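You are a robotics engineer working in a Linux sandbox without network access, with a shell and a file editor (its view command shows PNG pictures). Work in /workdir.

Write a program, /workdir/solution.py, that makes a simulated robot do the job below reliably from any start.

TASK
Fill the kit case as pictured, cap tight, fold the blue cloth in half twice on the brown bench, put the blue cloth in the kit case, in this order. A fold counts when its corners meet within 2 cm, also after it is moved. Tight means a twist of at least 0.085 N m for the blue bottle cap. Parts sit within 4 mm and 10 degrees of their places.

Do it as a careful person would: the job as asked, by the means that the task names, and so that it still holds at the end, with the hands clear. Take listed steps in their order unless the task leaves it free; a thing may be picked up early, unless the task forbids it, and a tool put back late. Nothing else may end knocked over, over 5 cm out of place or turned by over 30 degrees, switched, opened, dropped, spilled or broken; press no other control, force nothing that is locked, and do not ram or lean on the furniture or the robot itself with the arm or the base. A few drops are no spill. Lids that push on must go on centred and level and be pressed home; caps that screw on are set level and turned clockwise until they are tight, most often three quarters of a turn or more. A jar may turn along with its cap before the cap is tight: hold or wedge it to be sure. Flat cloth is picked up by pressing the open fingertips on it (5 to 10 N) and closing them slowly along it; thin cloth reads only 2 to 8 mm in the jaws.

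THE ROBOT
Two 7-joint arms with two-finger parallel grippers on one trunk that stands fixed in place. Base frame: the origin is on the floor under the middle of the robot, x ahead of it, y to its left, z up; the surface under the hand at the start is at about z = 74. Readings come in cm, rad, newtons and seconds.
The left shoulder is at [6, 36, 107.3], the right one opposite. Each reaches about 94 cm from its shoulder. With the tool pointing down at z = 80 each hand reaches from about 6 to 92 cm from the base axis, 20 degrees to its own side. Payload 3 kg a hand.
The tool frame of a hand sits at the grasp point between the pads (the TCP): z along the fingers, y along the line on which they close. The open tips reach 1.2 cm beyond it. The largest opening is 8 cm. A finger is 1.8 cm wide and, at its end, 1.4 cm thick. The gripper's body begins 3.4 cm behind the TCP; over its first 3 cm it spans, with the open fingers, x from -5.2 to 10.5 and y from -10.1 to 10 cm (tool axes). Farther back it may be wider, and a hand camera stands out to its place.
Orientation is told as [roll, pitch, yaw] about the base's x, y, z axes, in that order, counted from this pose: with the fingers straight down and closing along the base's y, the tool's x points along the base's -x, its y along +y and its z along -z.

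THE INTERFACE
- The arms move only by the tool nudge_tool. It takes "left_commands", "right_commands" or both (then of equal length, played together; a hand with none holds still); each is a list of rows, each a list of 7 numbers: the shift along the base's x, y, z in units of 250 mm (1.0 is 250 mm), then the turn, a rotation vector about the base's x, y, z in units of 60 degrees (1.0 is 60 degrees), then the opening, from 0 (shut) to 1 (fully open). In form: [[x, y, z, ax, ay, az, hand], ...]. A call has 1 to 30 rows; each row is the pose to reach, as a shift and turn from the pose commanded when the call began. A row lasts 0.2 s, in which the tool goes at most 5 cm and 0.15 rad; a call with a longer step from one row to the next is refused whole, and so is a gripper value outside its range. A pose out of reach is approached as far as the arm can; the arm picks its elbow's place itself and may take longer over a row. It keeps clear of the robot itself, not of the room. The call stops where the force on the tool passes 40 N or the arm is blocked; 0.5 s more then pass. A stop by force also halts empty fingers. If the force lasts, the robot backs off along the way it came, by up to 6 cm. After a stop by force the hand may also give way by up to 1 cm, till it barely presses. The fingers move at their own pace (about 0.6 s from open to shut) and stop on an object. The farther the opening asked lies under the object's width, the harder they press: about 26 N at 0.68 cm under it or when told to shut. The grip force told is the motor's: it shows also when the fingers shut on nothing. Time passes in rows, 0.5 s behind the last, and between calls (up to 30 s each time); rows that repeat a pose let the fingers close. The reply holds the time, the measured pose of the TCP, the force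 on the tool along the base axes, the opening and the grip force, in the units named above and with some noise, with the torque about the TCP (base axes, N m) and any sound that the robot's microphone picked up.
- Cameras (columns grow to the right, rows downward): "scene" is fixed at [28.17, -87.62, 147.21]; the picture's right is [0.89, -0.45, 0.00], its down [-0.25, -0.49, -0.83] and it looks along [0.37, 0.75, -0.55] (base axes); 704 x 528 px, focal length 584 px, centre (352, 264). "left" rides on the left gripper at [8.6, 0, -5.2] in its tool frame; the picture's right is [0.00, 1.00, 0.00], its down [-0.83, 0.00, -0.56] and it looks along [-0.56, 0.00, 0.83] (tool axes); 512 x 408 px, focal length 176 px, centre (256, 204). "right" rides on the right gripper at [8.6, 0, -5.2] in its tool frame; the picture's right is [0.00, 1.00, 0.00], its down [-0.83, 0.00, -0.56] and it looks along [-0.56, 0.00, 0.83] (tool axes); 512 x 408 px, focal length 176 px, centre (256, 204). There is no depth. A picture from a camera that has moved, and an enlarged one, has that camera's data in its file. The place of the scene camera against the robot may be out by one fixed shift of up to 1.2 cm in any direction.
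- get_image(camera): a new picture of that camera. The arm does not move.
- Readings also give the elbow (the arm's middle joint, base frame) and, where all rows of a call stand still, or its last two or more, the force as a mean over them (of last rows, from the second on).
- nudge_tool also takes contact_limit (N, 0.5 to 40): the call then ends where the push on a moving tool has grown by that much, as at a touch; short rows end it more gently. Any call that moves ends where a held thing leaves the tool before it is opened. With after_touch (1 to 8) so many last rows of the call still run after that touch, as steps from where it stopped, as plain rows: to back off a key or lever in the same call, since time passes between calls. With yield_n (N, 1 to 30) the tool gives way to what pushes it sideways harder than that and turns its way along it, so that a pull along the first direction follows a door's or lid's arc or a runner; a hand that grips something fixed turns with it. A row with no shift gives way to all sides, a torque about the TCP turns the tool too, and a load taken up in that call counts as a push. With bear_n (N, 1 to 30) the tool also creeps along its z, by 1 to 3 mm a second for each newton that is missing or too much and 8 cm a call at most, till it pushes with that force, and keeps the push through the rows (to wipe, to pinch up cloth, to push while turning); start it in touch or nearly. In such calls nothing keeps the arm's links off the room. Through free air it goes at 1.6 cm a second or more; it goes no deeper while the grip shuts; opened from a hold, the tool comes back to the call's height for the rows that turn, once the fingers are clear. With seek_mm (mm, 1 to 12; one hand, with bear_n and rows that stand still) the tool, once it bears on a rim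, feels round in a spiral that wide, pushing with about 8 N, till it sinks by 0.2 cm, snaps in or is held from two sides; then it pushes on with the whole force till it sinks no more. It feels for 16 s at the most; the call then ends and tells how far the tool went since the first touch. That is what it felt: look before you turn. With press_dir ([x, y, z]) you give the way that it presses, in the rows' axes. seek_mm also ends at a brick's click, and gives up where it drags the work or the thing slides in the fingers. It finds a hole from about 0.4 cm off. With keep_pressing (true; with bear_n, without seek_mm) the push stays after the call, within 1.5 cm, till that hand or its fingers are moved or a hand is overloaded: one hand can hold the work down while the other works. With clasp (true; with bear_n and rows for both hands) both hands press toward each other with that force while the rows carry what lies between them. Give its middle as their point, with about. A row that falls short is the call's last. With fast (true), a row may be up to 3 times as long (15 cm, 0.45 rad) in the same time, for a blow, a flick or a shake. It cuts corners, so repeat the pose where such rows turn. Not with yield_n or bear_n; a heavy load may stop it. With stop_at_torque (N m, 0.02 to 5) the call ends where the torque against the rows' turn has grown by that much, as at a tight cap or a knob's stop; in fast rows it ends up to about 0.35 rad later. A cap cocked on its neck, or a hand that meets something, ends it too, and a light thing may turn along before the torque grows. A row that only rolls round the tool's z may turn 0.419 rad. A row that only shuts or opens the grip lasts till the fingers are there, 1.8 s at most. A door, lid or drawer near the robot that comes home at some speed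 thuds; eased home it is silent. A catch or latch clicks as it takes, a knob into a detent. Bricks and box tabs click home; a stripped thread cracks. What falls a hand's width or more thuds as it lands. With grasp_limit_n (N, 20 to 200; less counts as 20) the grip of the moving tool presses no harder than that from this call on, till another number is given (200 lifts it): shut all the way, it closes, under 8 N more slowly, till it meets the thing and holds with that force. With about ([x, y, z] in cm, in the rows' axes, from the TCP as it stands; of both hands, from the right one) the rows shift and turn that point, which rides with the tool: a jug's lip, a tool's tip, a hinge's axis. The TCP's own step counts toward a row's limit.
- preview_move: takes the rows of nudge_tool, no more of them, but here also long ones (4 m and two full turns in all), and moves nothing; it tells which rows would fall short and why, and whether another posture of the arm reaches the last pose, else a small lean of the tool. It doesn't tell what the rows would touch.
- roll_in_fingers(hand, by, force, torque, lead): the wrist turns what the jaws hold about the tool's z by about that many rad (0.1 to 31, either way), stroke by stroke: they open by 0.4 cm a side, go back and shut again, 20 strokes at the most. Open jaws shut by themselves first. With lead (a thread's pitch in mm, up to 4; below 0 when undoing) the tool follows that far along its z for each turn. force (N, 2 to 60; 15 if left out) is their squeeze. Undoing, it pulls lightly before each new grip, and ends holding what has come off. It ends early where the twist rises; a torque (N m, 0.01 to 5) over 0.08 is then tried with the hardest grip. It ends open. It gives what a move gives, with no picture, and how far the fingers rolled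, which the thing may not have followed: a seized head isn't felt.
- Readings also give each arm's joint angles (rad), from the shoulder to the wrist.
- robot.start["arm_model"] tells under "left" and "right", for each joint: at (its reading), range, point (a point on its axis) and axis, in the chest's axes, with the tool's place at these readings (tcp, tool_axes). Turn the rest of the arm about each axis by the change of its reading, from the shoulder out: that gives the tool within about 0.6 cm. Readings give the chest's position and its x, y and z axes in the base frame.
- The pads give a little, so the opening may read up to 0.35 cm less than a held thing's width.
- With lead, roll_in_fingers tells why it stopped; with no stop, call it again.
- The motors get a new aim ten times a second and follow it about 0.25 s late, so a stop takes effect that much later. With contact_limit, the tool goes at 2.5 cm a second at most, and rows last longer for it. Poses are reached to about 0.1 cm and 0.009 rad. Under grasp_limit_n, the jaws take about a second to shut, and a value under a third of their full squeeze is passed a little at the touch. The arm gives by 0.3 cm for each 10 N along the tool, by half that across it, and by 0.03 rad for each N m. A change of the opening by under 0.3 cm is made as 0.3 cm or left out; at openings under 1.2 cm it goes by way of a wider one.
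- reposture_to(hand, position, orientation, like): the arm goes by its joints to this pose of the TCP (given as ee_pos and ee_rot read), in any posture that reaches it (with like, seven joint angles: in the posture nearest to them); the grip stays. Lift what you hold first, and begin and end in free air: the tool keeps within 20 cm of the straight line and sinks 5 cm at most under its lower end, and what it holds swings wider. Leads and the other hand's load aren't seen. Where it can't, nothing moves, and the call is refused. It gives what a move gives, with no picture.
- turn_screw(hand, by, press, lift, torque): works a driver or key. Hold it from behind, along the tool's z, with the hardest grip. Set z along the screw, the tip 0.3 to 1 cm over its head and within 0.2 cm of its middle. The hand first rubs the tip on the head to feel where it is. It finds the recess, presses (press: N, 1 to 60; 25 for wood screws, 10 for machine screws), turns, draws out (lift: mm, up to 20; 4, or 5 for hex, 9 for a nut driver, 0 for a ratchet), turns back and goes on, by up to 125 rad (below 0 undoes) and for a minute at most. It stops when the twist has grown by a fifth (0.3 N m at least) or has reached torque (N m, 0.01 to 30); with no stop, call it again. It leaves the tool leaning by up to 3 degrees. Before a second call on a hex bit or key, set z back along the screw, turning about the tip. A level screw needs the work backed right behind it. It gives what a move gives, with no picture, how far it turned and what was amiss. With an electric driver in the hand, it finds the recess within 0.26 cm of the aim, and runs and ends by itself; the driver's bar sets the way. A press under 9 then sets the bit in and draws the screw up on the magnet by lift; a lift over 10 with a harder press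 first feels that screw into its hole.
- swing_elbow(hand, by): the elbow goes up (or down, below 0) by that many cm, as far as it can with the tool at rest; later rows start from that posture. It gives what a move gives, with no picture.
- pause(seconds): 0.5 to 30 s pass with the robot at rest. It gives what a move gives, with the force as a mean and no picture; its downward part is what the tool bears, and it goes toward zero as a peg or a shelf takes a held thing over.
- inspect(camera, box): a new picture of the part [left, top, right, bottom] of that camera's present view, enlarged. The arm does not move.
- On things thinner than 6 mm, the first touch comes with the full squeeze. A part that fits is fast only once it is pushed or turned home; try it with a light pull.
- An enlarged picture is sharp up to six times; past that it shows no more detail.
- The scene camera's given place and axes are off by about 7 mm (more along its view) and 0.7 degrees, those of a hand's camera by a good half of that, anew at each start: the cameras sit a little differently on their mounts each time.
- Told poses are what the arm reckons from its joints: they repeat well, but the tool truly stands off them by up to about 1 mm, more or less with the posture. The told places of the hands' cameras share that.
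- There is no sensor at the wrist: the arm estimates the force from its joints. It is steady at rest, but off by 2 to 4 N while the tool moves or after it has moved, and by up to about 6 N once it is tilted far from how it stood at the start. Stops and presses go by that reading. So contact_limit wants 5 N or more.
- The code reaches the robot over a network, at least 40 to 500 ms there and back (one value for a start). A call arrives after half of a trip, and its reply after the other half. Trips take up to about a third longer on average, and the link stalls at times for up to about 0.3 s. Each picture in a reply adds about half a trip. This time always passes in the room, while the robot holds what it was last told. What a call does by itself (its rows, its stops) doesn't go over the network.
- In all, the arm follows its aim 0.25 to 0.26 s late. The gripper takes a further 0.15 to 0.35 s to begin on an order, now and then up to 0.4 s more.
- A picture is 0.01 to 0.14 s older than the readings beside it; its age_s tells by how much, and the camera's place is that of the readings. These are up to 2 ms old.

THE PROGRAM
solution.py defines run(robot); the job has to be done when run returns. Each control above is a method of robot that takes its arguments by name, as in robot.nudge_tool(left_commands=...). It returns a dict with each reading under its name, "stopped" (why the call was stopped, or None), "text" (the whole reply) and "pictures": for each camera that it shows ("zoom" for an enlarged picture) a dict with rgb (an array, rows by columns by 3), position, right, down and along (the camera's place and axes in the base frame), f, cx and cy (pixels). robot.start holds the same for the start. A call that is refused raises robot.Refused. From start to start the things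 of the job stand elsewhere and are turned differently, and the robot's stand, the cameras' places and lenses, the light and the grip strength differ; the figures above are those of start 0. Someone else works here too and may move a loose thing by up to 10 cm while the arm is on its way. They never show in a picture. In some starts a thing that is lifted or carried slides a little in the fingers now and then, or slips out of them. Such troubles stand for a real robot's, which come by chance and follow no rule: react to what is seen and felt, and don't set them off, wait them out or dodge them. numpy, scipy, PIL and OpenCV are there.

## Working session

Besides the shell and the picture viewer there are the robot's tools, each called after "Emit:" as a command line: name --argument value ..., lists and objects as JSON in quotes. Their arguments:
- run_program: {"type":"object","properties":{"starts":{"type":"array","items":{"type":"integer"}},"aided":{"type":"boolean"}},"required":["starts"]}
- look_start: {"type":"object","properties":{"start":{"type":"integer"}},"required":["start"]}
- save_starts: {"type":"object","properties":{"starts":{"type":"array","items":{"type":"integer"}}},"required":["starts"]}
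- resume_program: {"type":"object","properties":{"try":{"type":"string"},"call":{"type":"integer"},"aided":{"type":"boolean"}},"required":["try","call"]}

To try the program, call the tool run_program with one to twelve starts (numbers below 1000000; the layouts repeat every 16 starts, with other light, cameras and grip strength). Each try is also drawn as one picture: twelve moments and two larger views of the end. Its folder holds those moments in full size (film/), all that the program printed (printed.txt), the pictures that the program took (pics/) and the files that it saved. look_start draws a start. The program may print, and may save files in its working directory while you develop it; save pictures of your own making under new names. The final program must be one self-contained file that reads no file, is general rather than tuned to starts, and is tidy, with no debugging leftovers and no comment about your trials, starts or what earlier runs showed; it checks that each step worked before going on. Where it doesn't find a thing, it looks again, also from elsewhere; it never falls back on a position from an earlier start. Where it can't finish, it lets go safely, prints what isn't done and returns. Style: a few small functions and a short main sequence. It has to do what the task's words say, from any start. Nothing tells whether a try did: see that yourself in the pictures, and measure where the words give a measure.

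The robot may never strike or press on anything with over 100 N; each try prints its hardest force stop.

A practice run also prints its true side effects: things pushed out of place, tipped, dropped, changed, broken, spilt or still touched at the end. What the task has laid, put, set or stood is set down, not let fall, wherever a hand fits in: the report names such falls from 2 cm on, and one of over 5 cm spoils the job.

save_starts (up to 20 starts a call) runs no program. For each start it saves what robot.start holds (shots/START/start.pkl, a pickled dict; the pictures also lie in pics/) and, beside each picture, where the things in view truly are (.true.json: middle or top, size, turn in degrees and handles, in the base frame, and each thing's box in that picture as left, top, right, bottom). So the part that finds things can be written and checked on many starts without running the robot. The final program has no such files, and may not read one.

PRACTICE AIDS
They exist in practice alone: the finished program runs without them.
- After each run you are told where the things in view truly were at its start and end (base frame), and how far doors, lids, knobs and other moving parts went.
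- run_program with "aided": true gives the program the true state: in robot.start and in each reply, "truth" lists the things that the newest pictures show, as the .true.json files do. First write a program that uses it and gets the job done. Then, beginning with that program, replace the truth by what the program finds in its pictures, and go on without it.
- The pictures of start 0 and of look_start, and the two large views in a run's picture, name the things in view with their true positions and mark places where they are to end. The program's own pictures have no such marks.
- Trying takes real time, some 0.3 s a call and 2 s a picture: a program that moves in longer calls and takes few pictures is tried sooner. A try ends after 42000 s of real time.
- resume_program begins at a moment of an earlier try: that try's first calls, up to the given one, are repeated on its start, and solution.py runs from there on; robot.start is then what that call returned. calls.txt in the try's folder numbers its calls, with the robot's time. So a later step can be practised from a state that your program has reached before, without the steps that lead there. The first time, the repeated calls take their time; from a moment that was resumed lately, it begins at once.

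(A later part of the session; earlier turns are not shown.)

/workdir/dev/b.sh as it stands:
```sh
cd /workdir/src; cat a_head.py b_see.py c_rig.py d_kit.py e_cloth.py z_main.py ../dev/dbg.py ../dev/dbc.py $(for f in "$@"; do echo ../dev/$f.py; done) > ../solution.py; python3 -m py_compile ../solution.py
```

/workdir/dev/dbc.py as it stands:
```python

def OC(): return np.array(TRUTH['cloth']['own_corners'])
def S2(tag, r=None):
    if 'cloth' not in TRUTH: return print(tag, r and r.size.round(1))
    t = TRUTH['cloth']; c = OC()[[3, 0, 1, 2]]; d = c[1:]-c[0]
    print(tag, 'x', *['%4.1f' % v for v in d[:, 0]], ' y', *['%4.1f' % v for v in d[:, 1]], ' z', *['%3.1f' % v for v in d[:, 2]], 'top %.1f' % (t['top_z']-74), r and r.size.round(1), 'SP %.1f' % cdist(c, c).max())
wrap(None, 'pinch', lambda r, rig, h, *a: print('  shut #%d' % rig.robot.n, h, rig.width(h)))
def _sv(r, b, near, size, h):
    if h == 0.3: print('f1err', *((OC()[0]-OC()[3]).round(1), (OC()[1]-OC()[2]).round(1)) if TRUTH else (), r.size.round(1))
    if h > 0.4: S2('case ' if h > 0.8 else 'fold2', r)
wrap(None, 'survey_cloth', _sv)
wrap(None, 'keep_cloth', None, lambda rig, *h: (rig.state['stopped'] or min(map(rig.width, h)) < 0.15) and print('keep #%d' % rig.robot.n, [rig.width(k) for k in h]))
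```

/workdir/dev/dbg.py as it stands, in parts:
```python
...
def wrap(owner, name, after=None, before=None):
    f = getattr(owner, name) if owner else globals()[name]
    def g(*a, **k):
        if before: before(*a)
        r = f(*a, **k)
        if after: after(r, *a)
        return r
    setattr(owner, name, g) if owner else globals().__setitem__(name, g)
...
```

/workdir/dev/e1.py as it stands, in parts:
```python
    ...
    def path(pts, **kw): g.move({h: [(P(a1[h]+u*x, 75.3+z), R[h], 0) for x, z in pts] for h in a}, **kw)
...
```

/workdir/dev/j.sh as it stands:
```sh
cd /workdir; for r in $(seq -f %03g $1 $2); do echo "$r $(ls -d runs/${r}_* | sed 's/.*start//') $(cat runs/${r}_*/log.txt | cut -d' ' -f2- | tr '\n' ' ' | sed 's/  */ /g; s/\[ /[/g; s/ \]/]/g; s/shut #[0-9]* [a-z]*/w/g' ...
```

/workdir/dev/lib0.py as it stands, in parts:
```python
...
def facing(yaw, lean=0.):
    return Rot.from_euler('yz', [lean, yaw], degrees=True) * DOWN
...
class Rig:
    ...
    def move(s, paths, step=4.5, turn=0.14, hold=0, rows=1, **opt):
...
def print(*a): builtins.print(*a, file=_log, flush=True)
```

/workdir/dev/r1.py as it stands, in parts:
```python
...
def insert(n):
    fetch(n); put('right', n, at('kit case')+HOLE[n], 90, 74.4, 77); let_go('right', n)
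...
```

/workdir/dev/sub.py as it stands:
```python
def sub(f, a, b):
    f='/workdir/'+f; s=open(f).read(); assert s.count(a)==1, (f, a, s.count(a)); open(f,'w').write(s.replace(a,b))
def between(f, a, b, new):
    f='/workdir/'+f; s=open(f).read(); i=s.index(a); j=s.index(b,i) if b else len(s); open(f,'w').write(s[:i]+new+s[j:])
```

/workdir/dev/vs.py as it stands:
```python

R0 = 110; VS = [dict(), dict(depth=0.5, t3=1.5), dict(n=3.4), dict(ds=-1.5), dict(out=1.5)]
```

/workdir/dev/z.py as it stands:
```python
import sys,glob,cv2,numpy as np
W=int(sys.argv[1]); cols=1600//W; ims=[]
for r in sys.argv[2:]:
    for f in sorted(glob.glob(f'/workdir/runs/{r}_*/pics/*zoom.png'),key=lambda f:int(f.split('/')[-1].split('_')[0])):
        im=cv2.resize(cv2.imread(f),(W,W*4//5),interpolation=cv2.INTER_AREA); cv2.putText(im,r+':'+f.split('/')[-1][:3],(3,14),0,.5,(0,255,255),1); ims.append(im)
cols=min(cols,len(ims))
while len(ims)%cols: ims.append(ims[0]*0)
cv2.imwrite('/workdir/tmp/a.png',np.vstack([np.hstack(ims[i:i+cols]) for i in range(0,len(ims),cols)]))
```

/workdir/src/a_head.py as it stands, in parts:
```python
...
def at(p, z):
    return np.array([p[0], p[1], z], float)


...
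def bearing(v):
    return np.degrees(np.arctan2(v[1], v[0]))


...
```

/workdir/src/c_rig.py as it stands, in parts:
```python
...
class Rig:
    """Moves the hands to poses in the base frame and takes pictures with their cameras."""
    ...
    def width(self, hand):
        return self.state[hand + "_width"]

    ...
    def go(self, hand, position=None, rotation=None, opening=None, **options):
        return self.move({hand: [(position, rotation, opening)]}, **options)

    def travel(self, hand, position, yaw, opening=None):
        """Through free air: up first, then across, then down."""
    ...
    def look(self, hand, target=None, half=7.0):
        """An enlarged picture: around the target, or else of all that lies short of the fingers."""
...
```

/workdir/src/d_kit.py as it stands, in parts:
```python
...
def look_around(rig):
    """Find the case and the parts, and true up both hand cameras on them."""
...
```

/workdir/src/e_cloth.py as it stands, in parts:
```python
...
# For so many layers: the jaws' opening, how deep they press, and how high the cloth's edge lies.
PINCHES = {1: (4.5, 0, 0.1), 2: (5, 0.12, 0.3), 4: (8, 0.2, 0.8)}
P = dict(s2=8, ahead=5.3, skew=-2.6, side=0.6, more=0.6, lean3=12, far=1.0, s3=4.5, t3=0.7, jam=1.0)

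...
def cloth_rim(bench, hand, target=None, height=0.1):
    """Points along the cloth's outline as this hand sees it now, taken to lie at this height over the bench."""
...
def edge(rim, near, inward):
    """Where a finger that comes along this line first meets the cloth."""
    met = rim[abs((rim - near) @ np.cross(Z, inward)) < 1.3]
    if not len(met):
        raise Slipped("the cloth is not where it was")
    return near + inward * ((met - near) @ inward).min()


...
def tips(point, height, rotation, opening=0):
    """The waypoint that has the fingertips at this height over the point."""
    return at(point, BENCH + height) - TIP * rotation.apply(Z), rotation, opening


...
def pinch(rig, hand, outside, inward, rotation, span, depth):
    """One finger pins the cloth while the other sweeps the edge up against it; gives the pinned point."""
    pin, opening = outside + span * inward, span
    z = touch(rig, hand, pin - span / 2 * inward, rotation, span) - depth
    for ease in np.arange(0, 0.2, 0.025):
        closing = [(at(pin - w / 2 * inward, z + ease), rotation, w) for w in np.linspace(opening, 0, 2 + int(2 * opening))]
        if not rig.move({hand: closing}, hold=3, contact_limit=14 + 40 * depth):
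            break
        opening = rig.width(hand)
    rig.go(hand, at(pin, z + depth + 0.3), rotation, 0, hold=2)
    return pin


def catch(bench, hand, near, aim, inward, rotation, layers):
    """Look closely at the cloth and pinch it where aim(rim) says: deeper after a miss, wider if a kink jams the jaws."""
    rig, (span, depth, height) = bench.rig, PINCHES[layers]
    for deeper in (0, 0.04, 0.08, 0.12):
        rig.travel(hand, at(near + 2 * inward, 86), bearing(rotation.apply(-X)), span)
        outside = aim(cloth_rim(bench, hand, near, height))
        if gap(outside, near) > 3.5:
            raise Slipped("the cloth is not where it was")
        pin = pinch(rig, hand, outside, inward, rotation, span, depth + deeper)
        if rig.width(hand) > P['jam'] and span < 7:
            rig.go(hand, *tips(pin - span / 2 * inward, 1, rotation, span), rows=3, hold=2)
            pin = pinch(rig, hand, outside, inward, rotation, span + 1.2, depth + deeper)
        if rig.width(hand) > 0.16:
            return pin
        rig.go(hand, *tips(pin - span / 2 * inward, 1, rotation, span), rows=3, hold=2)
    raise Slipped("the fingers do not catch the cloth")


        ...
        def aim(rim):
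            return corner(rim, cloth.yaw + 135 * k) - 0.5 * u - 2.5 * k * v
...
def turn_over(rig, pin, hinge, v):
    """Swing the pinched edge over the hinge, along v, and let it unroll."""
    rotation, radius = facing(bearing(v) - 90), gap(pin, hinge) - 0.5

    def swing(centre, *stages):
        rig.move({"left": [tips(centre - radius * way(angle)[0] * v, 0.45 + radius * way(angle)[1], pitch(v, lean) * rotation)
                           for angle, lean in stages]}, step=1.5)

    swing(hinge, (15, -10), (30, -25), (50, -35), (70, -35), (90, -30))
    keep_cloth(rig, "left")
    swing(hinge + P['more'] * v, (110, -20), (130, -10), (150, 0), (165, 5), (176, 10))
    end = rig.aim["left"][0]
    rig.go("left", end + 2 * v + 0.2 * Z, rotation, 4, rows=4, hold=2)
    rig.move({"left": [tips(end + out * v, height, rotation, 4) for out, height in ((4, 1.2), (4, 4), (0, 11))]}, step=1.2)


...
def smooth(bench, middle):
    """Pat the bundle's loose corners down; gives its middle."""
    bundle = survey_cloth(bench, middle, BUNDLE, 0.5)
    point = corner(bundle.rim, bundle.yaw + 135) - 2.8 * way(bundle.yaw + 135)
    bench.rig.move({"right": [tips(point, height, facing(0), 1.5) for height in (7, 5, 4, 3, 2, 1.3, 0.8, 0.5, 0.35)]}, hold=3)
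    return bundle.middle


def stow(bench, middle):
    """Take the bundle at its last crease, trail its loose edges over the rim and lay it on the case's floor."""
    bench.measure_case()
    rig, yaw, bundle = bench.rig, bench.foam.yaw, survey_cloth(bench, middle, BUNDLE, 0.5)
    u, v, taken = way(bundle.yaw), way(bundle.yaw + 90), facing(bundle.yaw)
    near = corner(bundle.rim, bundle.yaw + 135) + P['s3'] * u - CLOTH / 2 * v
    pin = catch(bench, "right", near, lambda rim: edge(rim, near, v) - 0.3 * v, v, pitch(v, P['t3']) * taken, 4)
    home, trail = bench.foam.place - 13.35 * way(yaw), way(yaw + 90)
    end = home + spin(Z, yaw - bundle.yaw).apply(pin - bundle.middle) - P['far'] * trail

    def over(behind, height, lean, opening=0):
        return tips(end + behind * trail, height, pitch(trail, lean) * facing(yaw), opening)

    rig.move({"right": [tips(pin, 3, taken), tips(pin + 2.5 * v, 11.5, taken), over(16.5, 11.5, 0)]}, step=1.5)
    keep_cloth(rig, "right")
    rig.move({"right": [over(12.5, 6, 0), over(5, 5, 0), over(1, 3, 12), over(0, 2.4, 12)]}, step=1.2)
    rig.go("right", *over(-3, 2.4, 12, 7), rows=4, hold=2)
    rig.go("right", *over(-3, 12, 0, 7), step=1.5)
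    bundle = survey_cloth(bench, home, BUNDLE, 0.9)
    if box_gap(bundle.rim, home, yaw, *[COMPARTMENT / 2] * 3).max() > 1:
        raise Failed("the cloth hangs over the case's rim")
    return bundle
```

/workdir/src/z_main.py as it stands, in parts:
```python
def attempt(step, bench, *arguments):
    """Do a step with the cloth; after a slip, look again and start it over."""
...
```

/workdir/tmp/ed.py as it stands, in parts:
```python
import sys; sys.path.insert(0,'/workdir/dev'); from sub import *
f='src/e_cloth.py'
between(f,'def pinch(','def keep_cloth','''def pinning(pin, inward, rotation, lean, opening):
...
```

Emit:
resume_program --try "106_start19" --call 107 --aided true

```text
start 19: the program ran to its end; ended at 277 s after 13 calls; force stops 0; side effects: none; picture: runs/114_start19/film.png
truly, at the start (base frame, cm): silver dip bottle middle [39.7, 26.0, 77.6], turned 147.0 degrees; red polish pot middle [69.7, 16.3, 76.2], turned 85.0 degrees; round brush middle [51.9, 34.3, 79.2], turned 119.0 degrees; blue bottle cap middle [64.9, 40.7, 74.8], turned 70.0 degrees; white pot lid middle [40.7, 39.2, 74.5], turned 68.0 degrees; blue cloth middle [57.2, 5.3, 74.0], its own corners [[40.7, 20.2, 74.1], [42.4, -10.0, 74.1], [72.7, -9.0, 74.1], [71.1, 21.2, 74.1]], 100% lying open; brown bench top [64.0, 3.0, 74.0], turned -90.0 degrees; kit case top [46.0, -27.0, 74.4], turned -90.0 degrees; kit case middle [49.0, -27.0, 75.5], turned -90.0 degrees; brush block middle [51.9, 34.3, 75.2], turned -61.0 degrees; care kit leaflet middle [83.7, -9.0, 87.3], turned -94.0 degrees
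truly, at the end (base frame, cm): silver dip bottle middle [39.7, 26.1, 77.6], turned 147.0 degrees; red polish pot middle [61.7, 14.7, 76.1], turned 84.0 degrees; round brush middle [51.9, 34.3, 79.2], turned 119.0 degrees; blue bottle cap middle [64.9, 40.7, 74.8], turned 70.0 degrees; white pot lid middle [40.7, 39.2, 74.5], turned 68.0 degrees; blue cloth middle [45.1, -26.4, 75.0], its own corners [[37.5, -19.9, 74.6], [37.9, -19.8, 75.2], [37.3, -21.1, 75.1], [37.1, -19.7, 74.5]], 25% lying open; brown bench top [64.0, 3.0, 74.0], turned -90.0 degrees; kit case top [46.0, -27.0, 74.4], turned -90.0 degrees; kit case middle [49.0, -27.0, 75.5], turned -90.0 degrees; brush block middle [51.9, 34.3, 75.2], turned -61.0 degrees
```

```bash
cd /workdir; sh dev/j.sh 110 114; python3 dev/z.py 266 110 111 112 113 114
```

```text
110 19 19 {} z 75.55 F 6 w [0.4] x 0.4 0.3 -0.3 y -0.1 0.1 -1.1 z 0.1 0.8 0.9 top 4.6 None SP 1.5 case x -1.1 -0.3 -1.0 y -1.7 -1.3 -2.5 z 0.1 0.6 0.7 top 4.0 None SP 2.8 
111 19 19 {'depth': 0.5, 't3': 1.5} z 75.60 F 11 w [0.36] x 0.5 0.3 0.0 y 0.0 0.3 -0.6 z 0.0 0.7 0.8 top 4.6 None SP 1.1 case x 0.0 -0.1 -0.7 y -0.1 -0.3 -1.5 z 0.1 0.5 0.8 top 4.1 None SP 1.8 
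112 19 19 {'n': 3.4} z 75.54 F 6 w [0.4] x 0.5 0.3 -0.2 y -0.1 0.1 -1.0 z 0.1 0.6 0.8 top 3.9 None SP 1.3 case x 0.3 0.2 -0.4 y -0.1 -0.3 -1.5 z 0.1 0.6 0.8 top 4.9 None SP 1.7 
113 19 19 {'ds': -1.5} z 75.62 F 6 w [0.64] x 0.4 0.3 -0.3 y 0.0 0.0 -1.0 z 0.1 0.7 0.9 top 4.2 None SP 1.5 case x -0.7 -0.7 -1.3 y -0.3 -0.4 -1.7 z 0.1 0.4 0.6 top 4.8 None SP 2.2 
114 19 19 {'out': 1.5} z 75.58 F 5 w [0.4] x 0.4 0.2 -0.3 y 0.0 0.2 -1.0 z 0.1 0.7 0.9 top 3.6 None SP 1.5 case x 0.4 0.8 0.2 y -0.2 -0.1 -1.4 z 0.1 0.7 0.6 top 3.6 None SP 1.5 
```

View /workdir/tmp/a.png

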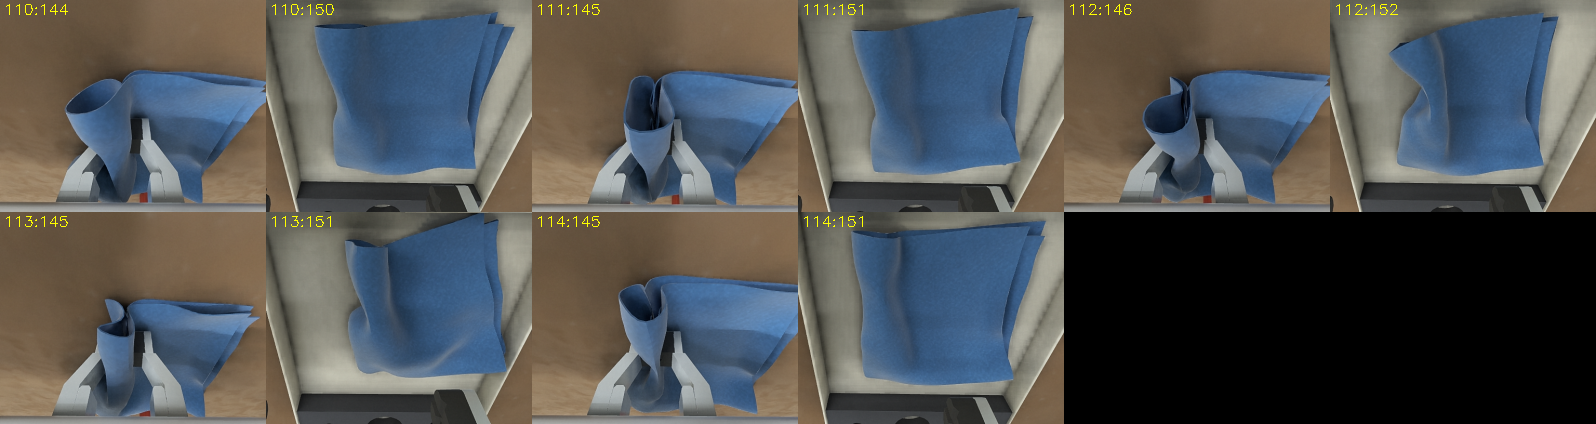

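```bash
cd /workdir; grep -h -B1 -A1 'STOP.*force' runs/097_*/log.txt runs/09[2-5]_*/log.txt runs/100_*/log.txt runs/044_*/log.txt | cut -c1-170 | head -40; grep -l 'STOP.*force' runs/09*/log.txt runs/10*/log.txt
```

```text
178   shut #77 left 0.42
182 STOP #80 stopped in row 14 (left hand): the force on the tool passed its limit at 101 N (the readings are from after the stop); the command
201 fold2 x -0.7 -0.5 -0.6  y -0.2  2.3  1.8  z 0.1 0.0 0.9 top 2.4 [15.7 17.3] SP 2.5
--
221 fold2 x  0.8  1.5  1.2  y -0.1  0.1 -0.2  z 0.1 1.1 1.2 top 3.9 [16.5 15.4] SP 1.9
221 STOP #96 stopped in row 9 (right hand): the force on the tool passed its limit at 40 N (the readings are from after the stop); the commande
242 fold2 x  0.8  1.5  1.2  y -0.1  0.1 -0.2  z 0.1 1.1 1.2 top 3.9 [16.4 15.4] SP 1.9
--
64 flat err [0.07 0.16 0.26 0.2 ]
72 STOP #38 stopped in row 14 (left hand): the force on the tool passed its limit at 44 N (the readings are from after the stop); the commande
76 STOP #39 stopped in row 4 (left hand): the force on the tool passed its limit at 56 N (the readings are from after the stop); the commanded
80   shut  0.19 0.22 75.36 75.35 STOP
--
182      B lifted [9.3 0.1]
192 STOP #95 stopped in row 4 (left hand): the force on the tool passed its limit at 41 N (the readings are from after the stop); the commanded
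196   shut B(2, 0.45) left 3 0.24 75.35 STOP
--
59 flat err [0.06 0.11 0.09 0.17]
71 STOP #39 stopped in row 4 (right hand): the force on the tool passed its limit at 52 N (the readings are from after the stop); the commande
78   shut  0.24 0.24 75.26 75.31 STOP
--
64 flat err [0.08 0.15 0.19 0.05]
74 STOP #41 stopped in row 12 (right hand): the force on the tool passed its limit at 62 N (the readings are from after the stop); the command
78 STOP #42 stopped in row 3 (right hand): the force on the tool passed its limit at 56 N (the readings are from after the stop); the commande
85   shut A(0.6, 0.5, 0.3, 4) 0.0 0.0 75.38 75.43 STOP
97   shut A(1.2, 0, 0.2, 3.5) 0.19 0.19 75.34 75.37 
107 STOP #57 stopped in row 8 (right hand): the force on the tool passed its limit at 58 N (the readings are from after the stop); the commande
110   shut A(0.6, 0.5, 0.15, 3) 0.7 0.7 75.34 75.37 STOP
--
121   shut A(-0.4, 1, 0.1, 4.5) 0.42 0.83 75.30 75.32 
130 STOP #72 stopped in row 4 (right hand): the force on the tool passed its limit at 52 N (the readings are from after the stop); the commande
138   shut A(-0.4, 1, 0.22, 4.5) 0.45 0.22 75.29 75.32 STOP
144 STOP #79 stopped in row 13 (right hand): the force on the tool passed its limit at 57 N (the readings are from after the stop); the command
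149 STOP #80 stopped in row 3 (right hand): the force on the tool passed its limit at 52 N (the readings are from after the stop); the commande
156   shut A(0.6, 0, 0.2, 4) 0.19 0.22 75.39 75.40 STOP
166 STOP #88 stopped in row 3 (right hand): the force on the tool passed its limit at 100 N (the readings are from after the stop); the command
174   shut A(0.6, 0.5, 0.3, 4) 0.22 0.26 75.36 75.37 STOP
--
216   shut A(-0.4, 1, 0.22, 4.5) 0.0 0.0 78.10 78.98 
223 STOP #123 stopped in row 4 (right hand): the force on the tool passed its limit at 40 N (the readings are from after the stop) (hand on the 
runs/092_start19/log.txt
runs/097_start22/log.txt
```

```bash
cd /workdir; echo "
R0 = 115; VS = [dict(depth=0.5, t3=1.5, out=1.2), dict(depth=0.5, t3=0.7, out=1.2, n=3.4, lean=-20), dict(depth=0.5, t3=1.5, out=1.2, ds=1.5), dict(), dict(depth=0.5, t3=1.5), dict(depth=0.5, t3=1.5, out=1.2), dict(depth=0.5, t3=0.7, out=1.2, n=3.4, lean=-20), dict(depth=0.5, t3=1.5, out=1.2, ds=1.5)]" > dev/vs.py
sh dev/b.sh m h0 vs w4
```

```text
(no output)
```

Emit:
resume_program --try "106_start19" --call 107 --aided true

```text
start 19: the program ran to its end; ended at 276 s after 13 calls; force stops 0; side effects: none; picture: runs/115_start19/film.png
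truly, at the start (base frame, cm): silver dip bottle middle [39.7, 26.0, 77.6], turned 147.0 degrees; red polish pot middle [69.7, 16.3, 76.2], turned 85.0 degrees; round brush middle [51.9, 34.3, 79.2], turned 119.0 degrees; blue bottle cap middle [64.9, 40.7, 74.8], turned 70.0 degrees; white pot lid middle [40.7, 39.2, 74.5], turned 68.0 degrees; blue cloth middle [57.2, 5.3, 74.0], its own corners [[40.7, 20.2, 74.1], [42.4, -10.0, 74.1], [72.7, -9.0, 74.1], [71.1, 21.2, 74.1]], 100% lying open; brown bench top [64.0, 3.0, 74.0], turned -90.0 degrees; kit case top [46.0, -27.0, 74.4], turned -90.0 degrees; kit case middle [49.0, -27.0, 75.5], turned -90.0 degrees; brush block middle [51.9, 34.3, 75.2], turned -61.0 degrees; care kit leaflet middle [83.7, -9.0, 87.3], turned -94.0 degrees
truly, at the end (base frame, cm): silver dip bottle middle [39.7, 26.1, 77.6], turned 147.0 degrees; red polish pot middle [61.7, 14.7, 76.1], turned 84.0 degrees; round brush middle [51.9, 34.3, 79.2], turned 119.0 degrees; blue bottle cap middle [64.9, 40.7, 74.8], turned 70.0 degrees; white pot lid middle [40.7, 39.2, 74.5], turned 68.0 degrees; blue cloth middle [44.8, -25.8, 75.2], its own corners [[37.3, -19.6, 74.7], [37.7, -19.6, 75.1], [37.1, -20.9, 75.1], [36.6, -19.4, 74.6]], 23% lying open; brown bench top [64.0, 3.0, 74.0], turned -90.0 degrees; kit case top [46.0, -27.0, 74.4], turned -90.0 degrees; kit case middle [49.0, -27.0, 75.5], turned -90.0 degrees; brush block middle [51.9, 34.3, 75.2], turned -61.0 degrees
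```

Emit:
resume_program --try "106_start19" --call 107 --aided true

```text
start 19: the program ran to its end; ended at 280 s after 14 calls; force stops 0; side effects: none; picture: runs/116_start19/film.png
truly, at the start (base frame, cm): silver dip bottle middle [39.7, 26.0, 77.6], turned 147.0 degrees; red polish pot middle [69.7, 16.3, 76.2], turned 85.0 degrees; round brush middle [51.9, 34.3, 79.2], turned 119.0 degrees; blue bottle cap middle [64.9, 40.7, 74.8], turned 70.0 degrees; white pot lid middle [40.7, 39.2, 74.5], turned 68.0 degrees; blue cloth middle [57.2, 5.3, 74.0], its own corners [[40.7, 20.2, 74.1], [42.4, -10.0, 74.1], [72.7, -9.0, 74.1], [71.1, 21.2, 74.1]], 100% lying open; brown bench top [64.0, 3.0, 74.0], turned -90.0 degrees; kit case top [46.0, -27.0, 74.4], turned -90.0 degrees; kit case middle [49.0, -27.0, 75.5], turned -90.0 degrees; brush block middle [51.9, 34.3, 75.2], turned -61.0 degrees; care kit leaflet middle [83.7, -9.0, 87.3], turned -94.0 degrees
truly, at the end (base frame, cm): silver dip bottle middle [39.7, 26.1, 77.6], turned 147.0 degrees; red polish pot middle [61.7, 14.7, 76.1], turned 84.0 degrees; round brush middle [51.9, 34.3, 79.2], turned 119.0 degrees; blue bottle cap middle [64.9, 40.7, 74.8], turned 70.0 degrees; white pot lid middle [40.7, 39.2, 74.5], turned 68.0 degrees; blue cloth middle [44.6, -27.0, 75.2], its own corners [[37.1, -20.7, 74.7], [37.6, -20.6, 75.3], [36.9, -21.9, 75.1], [36.6, -20.4, 74.6]], 25% lying open; brown bench top [64.0, 3.0, 74.0], turned -90.0 degrees; kit case top [45.7, -27.6, 74.4], turned -88.0 degrees; kit case middle [48.7, -27.5, 75.5], turned -88.0 degrees; brush block middle [51.9, 34.3, 75.2], turned -61.0 degrees
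```

Emit:
resume_program --try "106_start19" --call 107 --aided true

```text
start 19: the program ran to its end; ended at 276 s after 13 calls; force stops 0; side effects: none; picture: runs/117_start19/film.png
truly, at the start (base frame, cm): silver dip bottle middle [39.7, 26.0, 77.6], turned 147.0 degrees; red polish pot middle [69.7, 16.3, 76.2], turned 85.0 degrees; round brush middle [51.9, 34.3, 79.2], turned 119.0 degrees; blue bottle cap middle [64.9, 40.7, 74.8], turned 70.0 degrees; white pot lid middle [40.7, 39.2, 74.5], turned 68.0 degrees; blue cloth middle [57.2, 5.3, 74.0], its own corners [[40.7, 20.2, 74.1], [42.4, -10.0, 74.1], [72.7, -9.0, 74.1], [71.1, 21.2, 74.1]], 100% lying open; brown bench top [64.0, 3.0, 74.0], turned -90.0 degrees; kit case top [46.0, -27.0, 74.4], turned -90.0 degrees; kit case middle [49.0, -27.0, 75.5], turned -90.0 degrees; brush block middle [51.9, 34.3, 75.2], turned -61.0 degrees; care kit leaflet middle [83.7, -9.0, 87.3], turned -94.0 degrees
truly, at the end (base frame, cm): silver dip bottle middle [39.7, 26.1, 77.6], turned 147.0 degrees; red polish pot middle [61.7, 14.7, 76.1], turned 84.0 degrees; round brush middle [51.9, 34.3, 79.2], turned 119.0 degrees; blue bottle cap middle [64.9, 40.7, 74.8], turned 70.0 degrees; white pot lid middle [40.7, 39.2, 74.5], turned 68.0 degrees; blue cloth middle [44.9, -26.3, 75.1], its own corners [[36.2, -20.7, 74.7], [38.4, -19.7, 75.2], [38.1, -20.7, 75.3], [35.6, -20.6, 74.9]], 26% lying open; brown bench top [64.0, 3.0, 74.0], turned -90.0 degrees; kit case top [46.0, -27.0, 74.4], turned -90.0 degrees; kit case middle [49.0, -27.0, 75.5], turned -90.0 degrees; brush block middle [51.9, 34.3, 75.2], turned -61.0 degrees
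```

Emit:
resume_program --try "106_start5" --call 97 --aided true

```text
start 5: the program ran to its end; ended at 229 s after 13 calls; force stops 0; side effects: none; picture: runs/118_start5/film.png
truly, at the start (base frame, cm): silver dip bottle middle [51.9, 21.5, 77.6], turned 180.0 degrees; red polish pot middle [71.7, 29.1, 76.1], turned -112.0 degrees; round brush middle [54.9, 28.1, 79.2], turned 83.0 degrees; blue bottle cap middle [68.2, 19.9, 74.8], turned -161.0 degrees; white pot lid middle [49.5, 36.3, 74.5], turned -71.0 degrees; blue cloth middle [60.0, -1.9, 74.0], its own corners [[43.7, 13.2, 74.1], [45.0, -17.1, 74.1], [75.3, -16.4, 74.1], [74.1, 13.9, 74.1]], 100% lying open; brown bench top [69.0, -2.0, 74.0], turned -90.0 degrees; kit case top [51.0, -32.0, 74.4], turned -90.0 degrees; brush block middle [54.9, 28.1, 75.2], turned -97.0 degrees; kit case middle [54.0, -32.0, 75.5], turned -90.0 degrees; care kit leaflet middle [88.3, 3.4, 87.3], turned -96.0 degrees
truly, at the end (base frame, cm): silver dip bottle middle [51.9, 21.5, 77.6], turned 180.0 degrees; red polish pot middle [71.7, 29.1, 76.1], turned -112.0 degrees; round brush middle [54.9, 28.1, 79.2], turned 83.0 degrees; blue bottle cap middle [68.2, 19.9, 74.8], turned -161.0 degrees; white pot lid middle [49.5, 36.3, 74.5], turned -71.0 degrees; blue cloth middle [50.1, -31.6, 75.2], its own corners [[42.5, -25.3, 74.6], [42.7, -25.2, 75.3], [42.6, -26.4, 75.4], [42.6, -25.2, 74.5]], 24% lying open; brown bench top [69.0, -2.0, 74.0], turned -90.0 degrees; kit case top [51.0, -32.0, 74.4], turned -90.0 degrees; kit case middle [54.0, -32.0, 75.5], turned -90.0 degrees; brush block middle [54.9, 28.1, 75.2], turned -97.0 degrees
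```

Emit:
resume_program --try "106_start5" --call 97 --aided true

```text
start 5: the program ran to its end; ended at 229 s after 13 calls; force stops 0; side effects: none; picture: runs/119_start5/film.png
truly, at the start (base frame, cm): silver dip bottle middle [51.9, 21.5, 77.6], turned 180.0 degrees; red polish pot middle [71.7, 29.1, 76.1], turned -112.0 degrees; round brush middle [54.9, 28.1, 79.2], turned 83.0 degrees; blue bottle cap middle [68.2, 19.9, 74.8], turned -161.0 degrees; white pot lid middle [49.5, 36.3, 74.5], turned -71.0 degrees; blue cloth middle [60.0, -1.9, 74.0], its own corners [[43.7, 13.2, 74.1], [45.0, -17.1, 74.1], [75.3, -16.4, 74.1], [74.1, 13.9, 74.1]], 100% lying open; brown bench top [69.0, -2.0, 74.0], turned -90.0 degrees; kit case top [51.0, -32.0, 74.4], turned -90.0 degrees; brush block middle [54.9, 28.1, 75.2], turned -97.0 degrees; kit case middle [54.0, -32.0, 75.5], turned -90.0 degrees; care kit leaflet middle [88.3, 3.4, 87.3], turned -96.0 degrees
truly, at the end (base frame, cm): silver dip bottle middle [51.9, 21.5, 77.6], turned 180.0 degrees; red polish pot middle [71.7, 29.1, 76.1], turned -112.0 degrees; round brush middle [54.9, 28.1, 79.2], turned 83.0 degrees; blue bottle cap middle [68.2, 19.9, 74.8], turned -161.0 degrees; white pot lid middle [49.5, 36.3, 74.5], turned -71.0 degrees; blue cloth middle [50.0, -31.7, 75.2], its own corners [[42.4, -25.5, 74.6], [42.5, -25.5, 75.2], [42.2, -26.8, 75.3], [42.6, -25.4, 74.5]], 24% lying open; brown bench top [69.0, -2.0, 74.0], turned -90.0 degrees; kit case top [51.0, -32.0, 74.4], turned -90.0 degrees; kit case middle [54.0, -32.0, 75.5], turned -90.0 degrees; brush block middle [54.9, 28.1, 75.2], turned -97.0 degrees
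```

Emit:
resume_program --try "106_start5" --call 97 --aided true

```text
start 5: the program ran to its end; ended at 228 s after 13 calls; force stops 0; side effects: none; picture: runs/120_start5/film.png
truly, at the start (base frame, cm): silver dip bottle middle [51.9, 21.5, 77.6], turned 180.0 degrees; red polish pot middle [71.7, 29.1, 76.1], turned -112.0 degrees; round brush middle [54.9, 28.1, 79.2], turned 83.0 degrees; blue bottle cap middle [68.2, 19.9, 74.8], turned -161.0 degrees; white pot lid middle [49.5, 36.3, 74.5], turned -71.0 degrees; blue cloth middle [60.0, -1.9, 74.0], its own corners [[43.7, 13.2, 74.1], [45.0, -17.1, 74.1], [75.3, -16.4, 74.1], [74.1, 13.9, 74.1]], 100% lying open; brown bench top [69.0, -2.0, 74.0], turned -90.0 degrees; kit case top [51.0, -32.0, 74.4], turned -90.0 degrees; brush block middle [54.9, 28.1, 75.2], turned -97.0 degrees; kit case middle [54.0, -32.0, 75.5], turned -90.0 degrees; care kit leaflet middle [88.3, 3.4, 87.3], turned -96.0 degrees
truly, at the end (base frame, cm): silver dip bottle middle [51.9, 21.5, 77.6], turned 180.0 degrees; red polish pot middle [71.7, 29.1, 76.1], turned -112.0 degrees; round brush middle [54.9, 28.1, 79.2], turned 83.0 degrees; blue bottle cap middle [68.2, 19.9, 74.8], turned -161.0 degrees; white pot lid middle [49.5, 36.3, 74.5], turned -71.0 degrees; blue cloth middle [49.8, -31.0, 75.1], its own corners [[41.7, -25.0, 74.6], [42.4, -24.9, 75.3], [42.3, -26.1, 75.3], [41.3, -25.0, 74.5]], 24% lying open; brown bench top [69.0, -2.0, 74.0], turned -90.0 degrees; kit case top [51.0, -32.0, 74.4], turned -90.0 degrees; kit case middle [54.0, -32.0, 75.5], turned -90.0 degrees; brush block middle [54.9, 28.1, 75.2], turned -97.0 degrees
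```

Emit:
resume_program --try "106_start5" --call 97 --aided true

```text
start 5: the program ran to its end; ended at 231 s after 14 calls; force stops 0; side effects: none; picture: runs/121_start5/film.png
truly, at the start (base frame, cm): silver dip bottle middle [51.9, 21.5, 77.6], turned 180.0 degrees; red polish pot middle [71.7, 29.1, 76.1], turned -112.0 degrees; round brush middle [54.9, 28.1, 79.2], turned 83.0 degrees; blue bottle cap middle [68.2, 19.9, 74.8], turned -161.0 degrees; white pot lid middle [49.5, 36.3, 74.5], turned -71.0 degrees; blue cloth middle [60.0, -1.9, 74.0], its own corners [[43.7, 13.2, 74.1], [45.0, -17.1, 74.1], [75.3, -16.4, 74.1], [74.1, 13.9, 74.1]], 100% lying open; brown bench top [69.0, -2.0, 74.0], turned -90.0 degrees; kit case top [51.0, -32.0, 74.4], turned -90.0 degrees; brush block middle [54.9, 28.1, 75.2], turned -97.0 degrees; kit case middle [54.0, -32.0, 75.5], turned -90.0 degrees; care kit leaflet middle [88.3, 3.4, 87.3], turned -96.0 degrees
truly, at the end (base frame, cm): silver dip bottle middle [51.9, 21.5, 77.6], turned 180.0 degrees; red polish pot middle [71.7, 29.1, 76.1], turned -112.0 degrees; round brush middle [54.9, 28.1, 79.2], turned 83.0 degrees; blue bottle cap middle [68.2, 19.9, 74.8], turned -161.0 degrees; white pot lid middle [49.5, 36.3, 74.5], turned -71.0 degrees; blue cloth middle [49.7, -32.1, 75.1], its own corners [[41.9, -25.6, 74.6], [42.4, -25.5, 75.3], [42.0, -27.0, 75.3], [42.1, -25.2, 74.6]], 25% lying open; brown bench top [69.0, -2.0, 74.0], turned -90.0 degrees; kit case top [50.8, -32.6, 74.4], turned -88.0 degrees; kit case middle [53.8, -32.5, 75.5], turned -88.0 degrees; brush block middle [54.9, 28.1, 75.2], turned -97.0 degrees
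```

Emit:
resume_program --try "106_start5" --call 97 --aided true

```text
start 5: the program ran to its end; ended at 228 s after 13 calls; force stops 0; side effects: none; picture: runs/122_start5/film.png
truly, at the start (base frame, cm): silver dip bottle middle [51.9, 21.5, 77.6], turned 180.0 degrees; red polish pot middle [71.7, 29.1, 76.1], turned -112.0 degrees; round brush middle [54.9, 28.1, 79.2], turned 83.0 degrees; blue bottle cap middle [68.2, 19.9, 74.8], turned -161.0 degrees; white pot lid middle [49.5, 36.3, 74.5], turned -71.0 degrees; blue cloth middle [60.0, -1.9, 74.0], its own corners [[43.7, 13.2, 74.1], [45.0, -17.1, 74.1], [75.3, -16.4, 74.1], [74.1, 13.9, 74.1]], 100% lying open; brown bench top [69.0, -2.0, 74.0], turned -90.0 degrees; kit case top [51.0, -32.0, 74.4], turned -90.0 degrees; brush block middle [54.9, 28.1, 75.2], turned -97.0 degrees; kit case middle [54.0, -32.0, 75.5], turned -90.0 degrees; care kit leaflet middle [88.3, 3.4, 87.3], turned -96.0 degrees
truly, at the end (base frame, cm): silver dip bottle middle [51.9, 21.5, 77.6], turned 180.0 degrees; red polish pot middle [71.7, 29.1, 76.1], turned -112.0 degrees; round brush middle [54.9, 28.1, 79.2], turned 83.0 degrees; blue bottle cap middle [68.2, 19.9, 74.8], turned -161.0 degrees; white pot lid middle [49.5, 36.3, 74.5], turned -71.0 degrees; blue cloth middle [49.8, -31.3, 75.1], its own corners [[41.3, -25.5, 74.6], [42.7, -24.9, 75.4], [42.7, -26.2, 75.4], [41.1, -25.4, 74.5]], 24% lying open; brown bench top [69.0, -2.0, 74.0], turned -90.0 degrees; kit case top [51.0, -32.0, 74.4], turned -90.0 degrees; kit case middle [54.0, -32.0, 75.5], turned -90.0 degrees; brush block middle [54.9, 28.1, 75.2], turned -97.0 degrees
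```

```bash
cd /workdir; sh dev/j.sh 115 122; python3 dev/z.py 200 115 116 117 118 119 120 121 122
```

```text
115 19 19 {'depth': 0.5, 't3': 1.5, 'out': 1.2} z 75.64 F 10 w [0.48] x 0.5 0.3 -0.1 y 0.0 0.1 -0.9 z 0.1 0.8 1.0 top 3.8 None SP 1.4 case x 0.7 1.1 0.5 y -0.2 -0.2 -1.5 z 0.1 0.5 0.5 top 4.0 None SP 1.7 
116 19 19 {'depth': 0.5, 't3': 0.7, 'out': 1.2, 'n': 3.4, 'lean': -20} z 75.57 F 12 w [0.48] x 0.5 0.3 -0.3 y -0.1 0.1 -1.0 z 0.1 0.7 1.0 top 3.7 None SP 1.5 case x 0.5 1.0 0.3 y -0.3 -0.2 -1.5 z 0.1 0.7 0.5 top 3.8 None SP 1.6 
117 19 19 {'depth': 0.5, 't3': 1.5, 'out': 1.2, 'ds': 1.5} z 75.62 F 9 w [0.44] x 0.5 0.3 0.1 y 0.0 0.2 -0.7 z 0.0 0.7 0.8 top 4.0 None SP 1.1 case x 0.6 2.8 2.5 y -0.1 0.9 -0.1 z -0.2 0.3 0.4 top 4.4 None SP 3.0 
118 5 5 {} z 75.54 F 5 w [0.35] x -0.1 0.1 0.1 y 0.1 0.3 -0.8 z 0.1 0.9 0.9 top 4.5 None SP 1.2 case x -0.1 0.1 0.0 y -0.1 0.0 -1.2 z 0.1 0.8 0.9 top 4.1 None SP 1.5 
119 5 5 {'depth': 0.5, 't3': 1.5} z 75.60 F 12 w [0.35] x -0.1 0.0 0.0 y 0.1 0.3 -0.7 z 0.1 0.8 0.8 top 4.5 None SP 1.1 case x -0.2 -0.1 -0.4 y -0.1 -0.1 -1.4 z 0.1 0.7 0.8 top 4.0 None SP 1.7 
120 5 5 {'depth': 0.5, 't3': 1.5, 'out': 1.2} z 75.64 F 11 w [0.62] x -0.2 0.1 -0.1 y 0.1 0.4 -0.6 z 0.1 1.0 1.0 top 3.7 None SP 1.2 case x 0.4 1.1 1.0 y 0.0 0.1 -1.1 z 0.1 0.8 0.8 top 4.2 None SP 1.7 
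121 5 5 {'depth': 0.5, 't3': 0.7, 'out': 1.2, 'n': 3.4, 'lean': -20} z 75.58 F 13 w [0.65] x -0.2 0.0 -0.2 y 0.1 0.4 -0.8 z 0.1 0.9 1.0 top 3.7 None SP 1.3 case x -0.2 0.3 -0.1 y -0.4 -0.3 -1.8 z 0.0 0.7 0.7 top 4.0 None SP 1.9 
122 5 5 {'depth': 0.5, 't3': 1.5, 'out': 1.2, 'ds': 1.5} z 75.62 F 10 w [0.48] x -0.2 0.0 0.0 y 0.2 0.3 -0.7 z 0.0 1.1 1.0 top 3.9 None SP 1.4 case x 0.2 1.6 1.6 y -0.1 0.5 -0.8 z 0.1 0.9 0.9 top 4.3 None SP 2.0 
```

View /workdir/tmp/a.png

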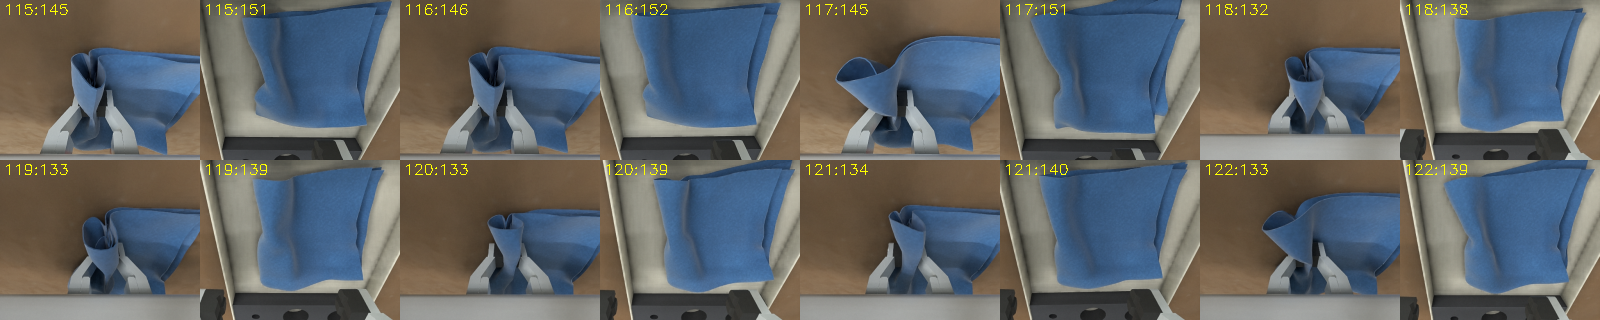

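```bash
cd /workdir; python3 - <<'E'
import sys; sys.path.insert(0,'dev')
from sub import *
f='src/e_cloth.py'
sub(f,"""        if rig.width(hand) > P['jam'] and span < 7:
            rig.go(hand, *tips(pin - span / 2 * inward, 1, rotation, span), rows=3, hold=2)
            pin = pinch(rig, hand, outside, inward, rotation, span + 1.2, depth + deeper)
""","""        unjam(rig, hand, 0.55 + 0.075 * layers)
""")
sub(f,'''def catch(''','''def unjam(rig, hand, thickness):
    """While a kink holds the jaws farther apart than this, let it spring up and shut them a little higher."""
    for _ in range(3):
        if rig.width(hand) > thickness:
            rig.go(hand, opening=rig.width(hand) + 0.5)
            rig.go(hand, rig.aim[hand][0] + 0.35 * Z)
            rig.go(hand, opening=0)


def catch(''')
sub(f,"4: (8, 0.2, 0.8)","4: (8, 0.45, 0.8)")
sub(f,"side=0.6, more=0.6, lean3=12, far=1.0, s3=4.5, t3=0.7, jam=1.0","side=0.9, more=0.7, far=1.0, s3=4.5, t3=1.3, out=0.7")
sub(f,"edge(rim, near, v) - 0.3 * v","edge(rim, near, v) - P['out'] * v")
sub(f,"contact_limit=14 + 40 * depth","contact_limit=min(14 + 40 * depth, 25)")
sub(f,"""    bench.rig.move({"right": [tips(point, height, facing(0), 1.5) for height in (7, 5, 4, 3, 2, 1.3, 0.8, 0.5, 0.35)]}, hold=3)
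""","""    bench.rig.move({"right": [tips(point, height, facing(0), 1.5) for height in (7, 5, 4, 3, 2, 1.5)]})
    bench.rig.go("right", *tips(point, 0.35, facing(0), 1.5), step=0.2, hold=2, contact_limit=8)
""")
sub(f,"""    end = rig.aim["left"][0]
""","""    end = rig.aim["left"][0]
    HOOK(rig, hinge, v)
""")
E
cat > dev/v.py <<'E'

VS = [dict()]; BN = []
def run(robot):
    rig = Rig(robot); bench = look_around(rig); BN.append(bench)
    v = VS[VAR % len(VS)]; P.update(v); print('variant', v); print('mounts', rig.mount['right'].round(3).tolist(), rig.mount['left'].round(3).tolist())
    PINCHES[2] = (P.get('a', 5), *PINCHES[2][1:])
    try: attempt(stow, bench, attempt(fold_leftward, bench, attempt(fold_toward_robot, bench)))
    except Failed as e: print('FAILED', e)
def _pk(r, b, h, near, aim, inward, rot, layers):
    if layers > 1: b.rig.look(h, r, 7)
    if layers == 4: S2('pinched')
wrap(None, 'catch', _pk)
def HOOK(rig, hinge, v):
    u = np.cross(v, Z); rig.travel("right", at(hinge - 5.5 * v, 92), bearing(v), 8)
    rim = cloth_rim(BN[0], "right", None, 0.3) - hinge; c = OC()[[3, 0, 1, 2]] - hinge
    print('crease #%d' % rig.robot.n, np.array([(rim[abs(rim @ u - along) < 1] @ v).min() for along in (-5, 0, 4)]), 'w', rig.width('left'), 'v', c @ v, 'z', c[:, 2])
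E
sed -i "s/^wrap(None, 'pinch', .*/wrap(None, 'pinch', lambda r, rig, h, *a: print('  shut #%d' % rig.robot.n, h, rig.width(h)))\nwrap(None, 'unjam', lambda r, rig, h, t: WJ[-1] > t and print('  shut #%d UNJAM' % rig.robot.n, 'u%s' % rig.width(h)), lambda rig, h, t: WJ.append(rig.width(h))); WJ = []/" dev/dbc.py
sh dev/b.sh v
```

```text
(no output)
```

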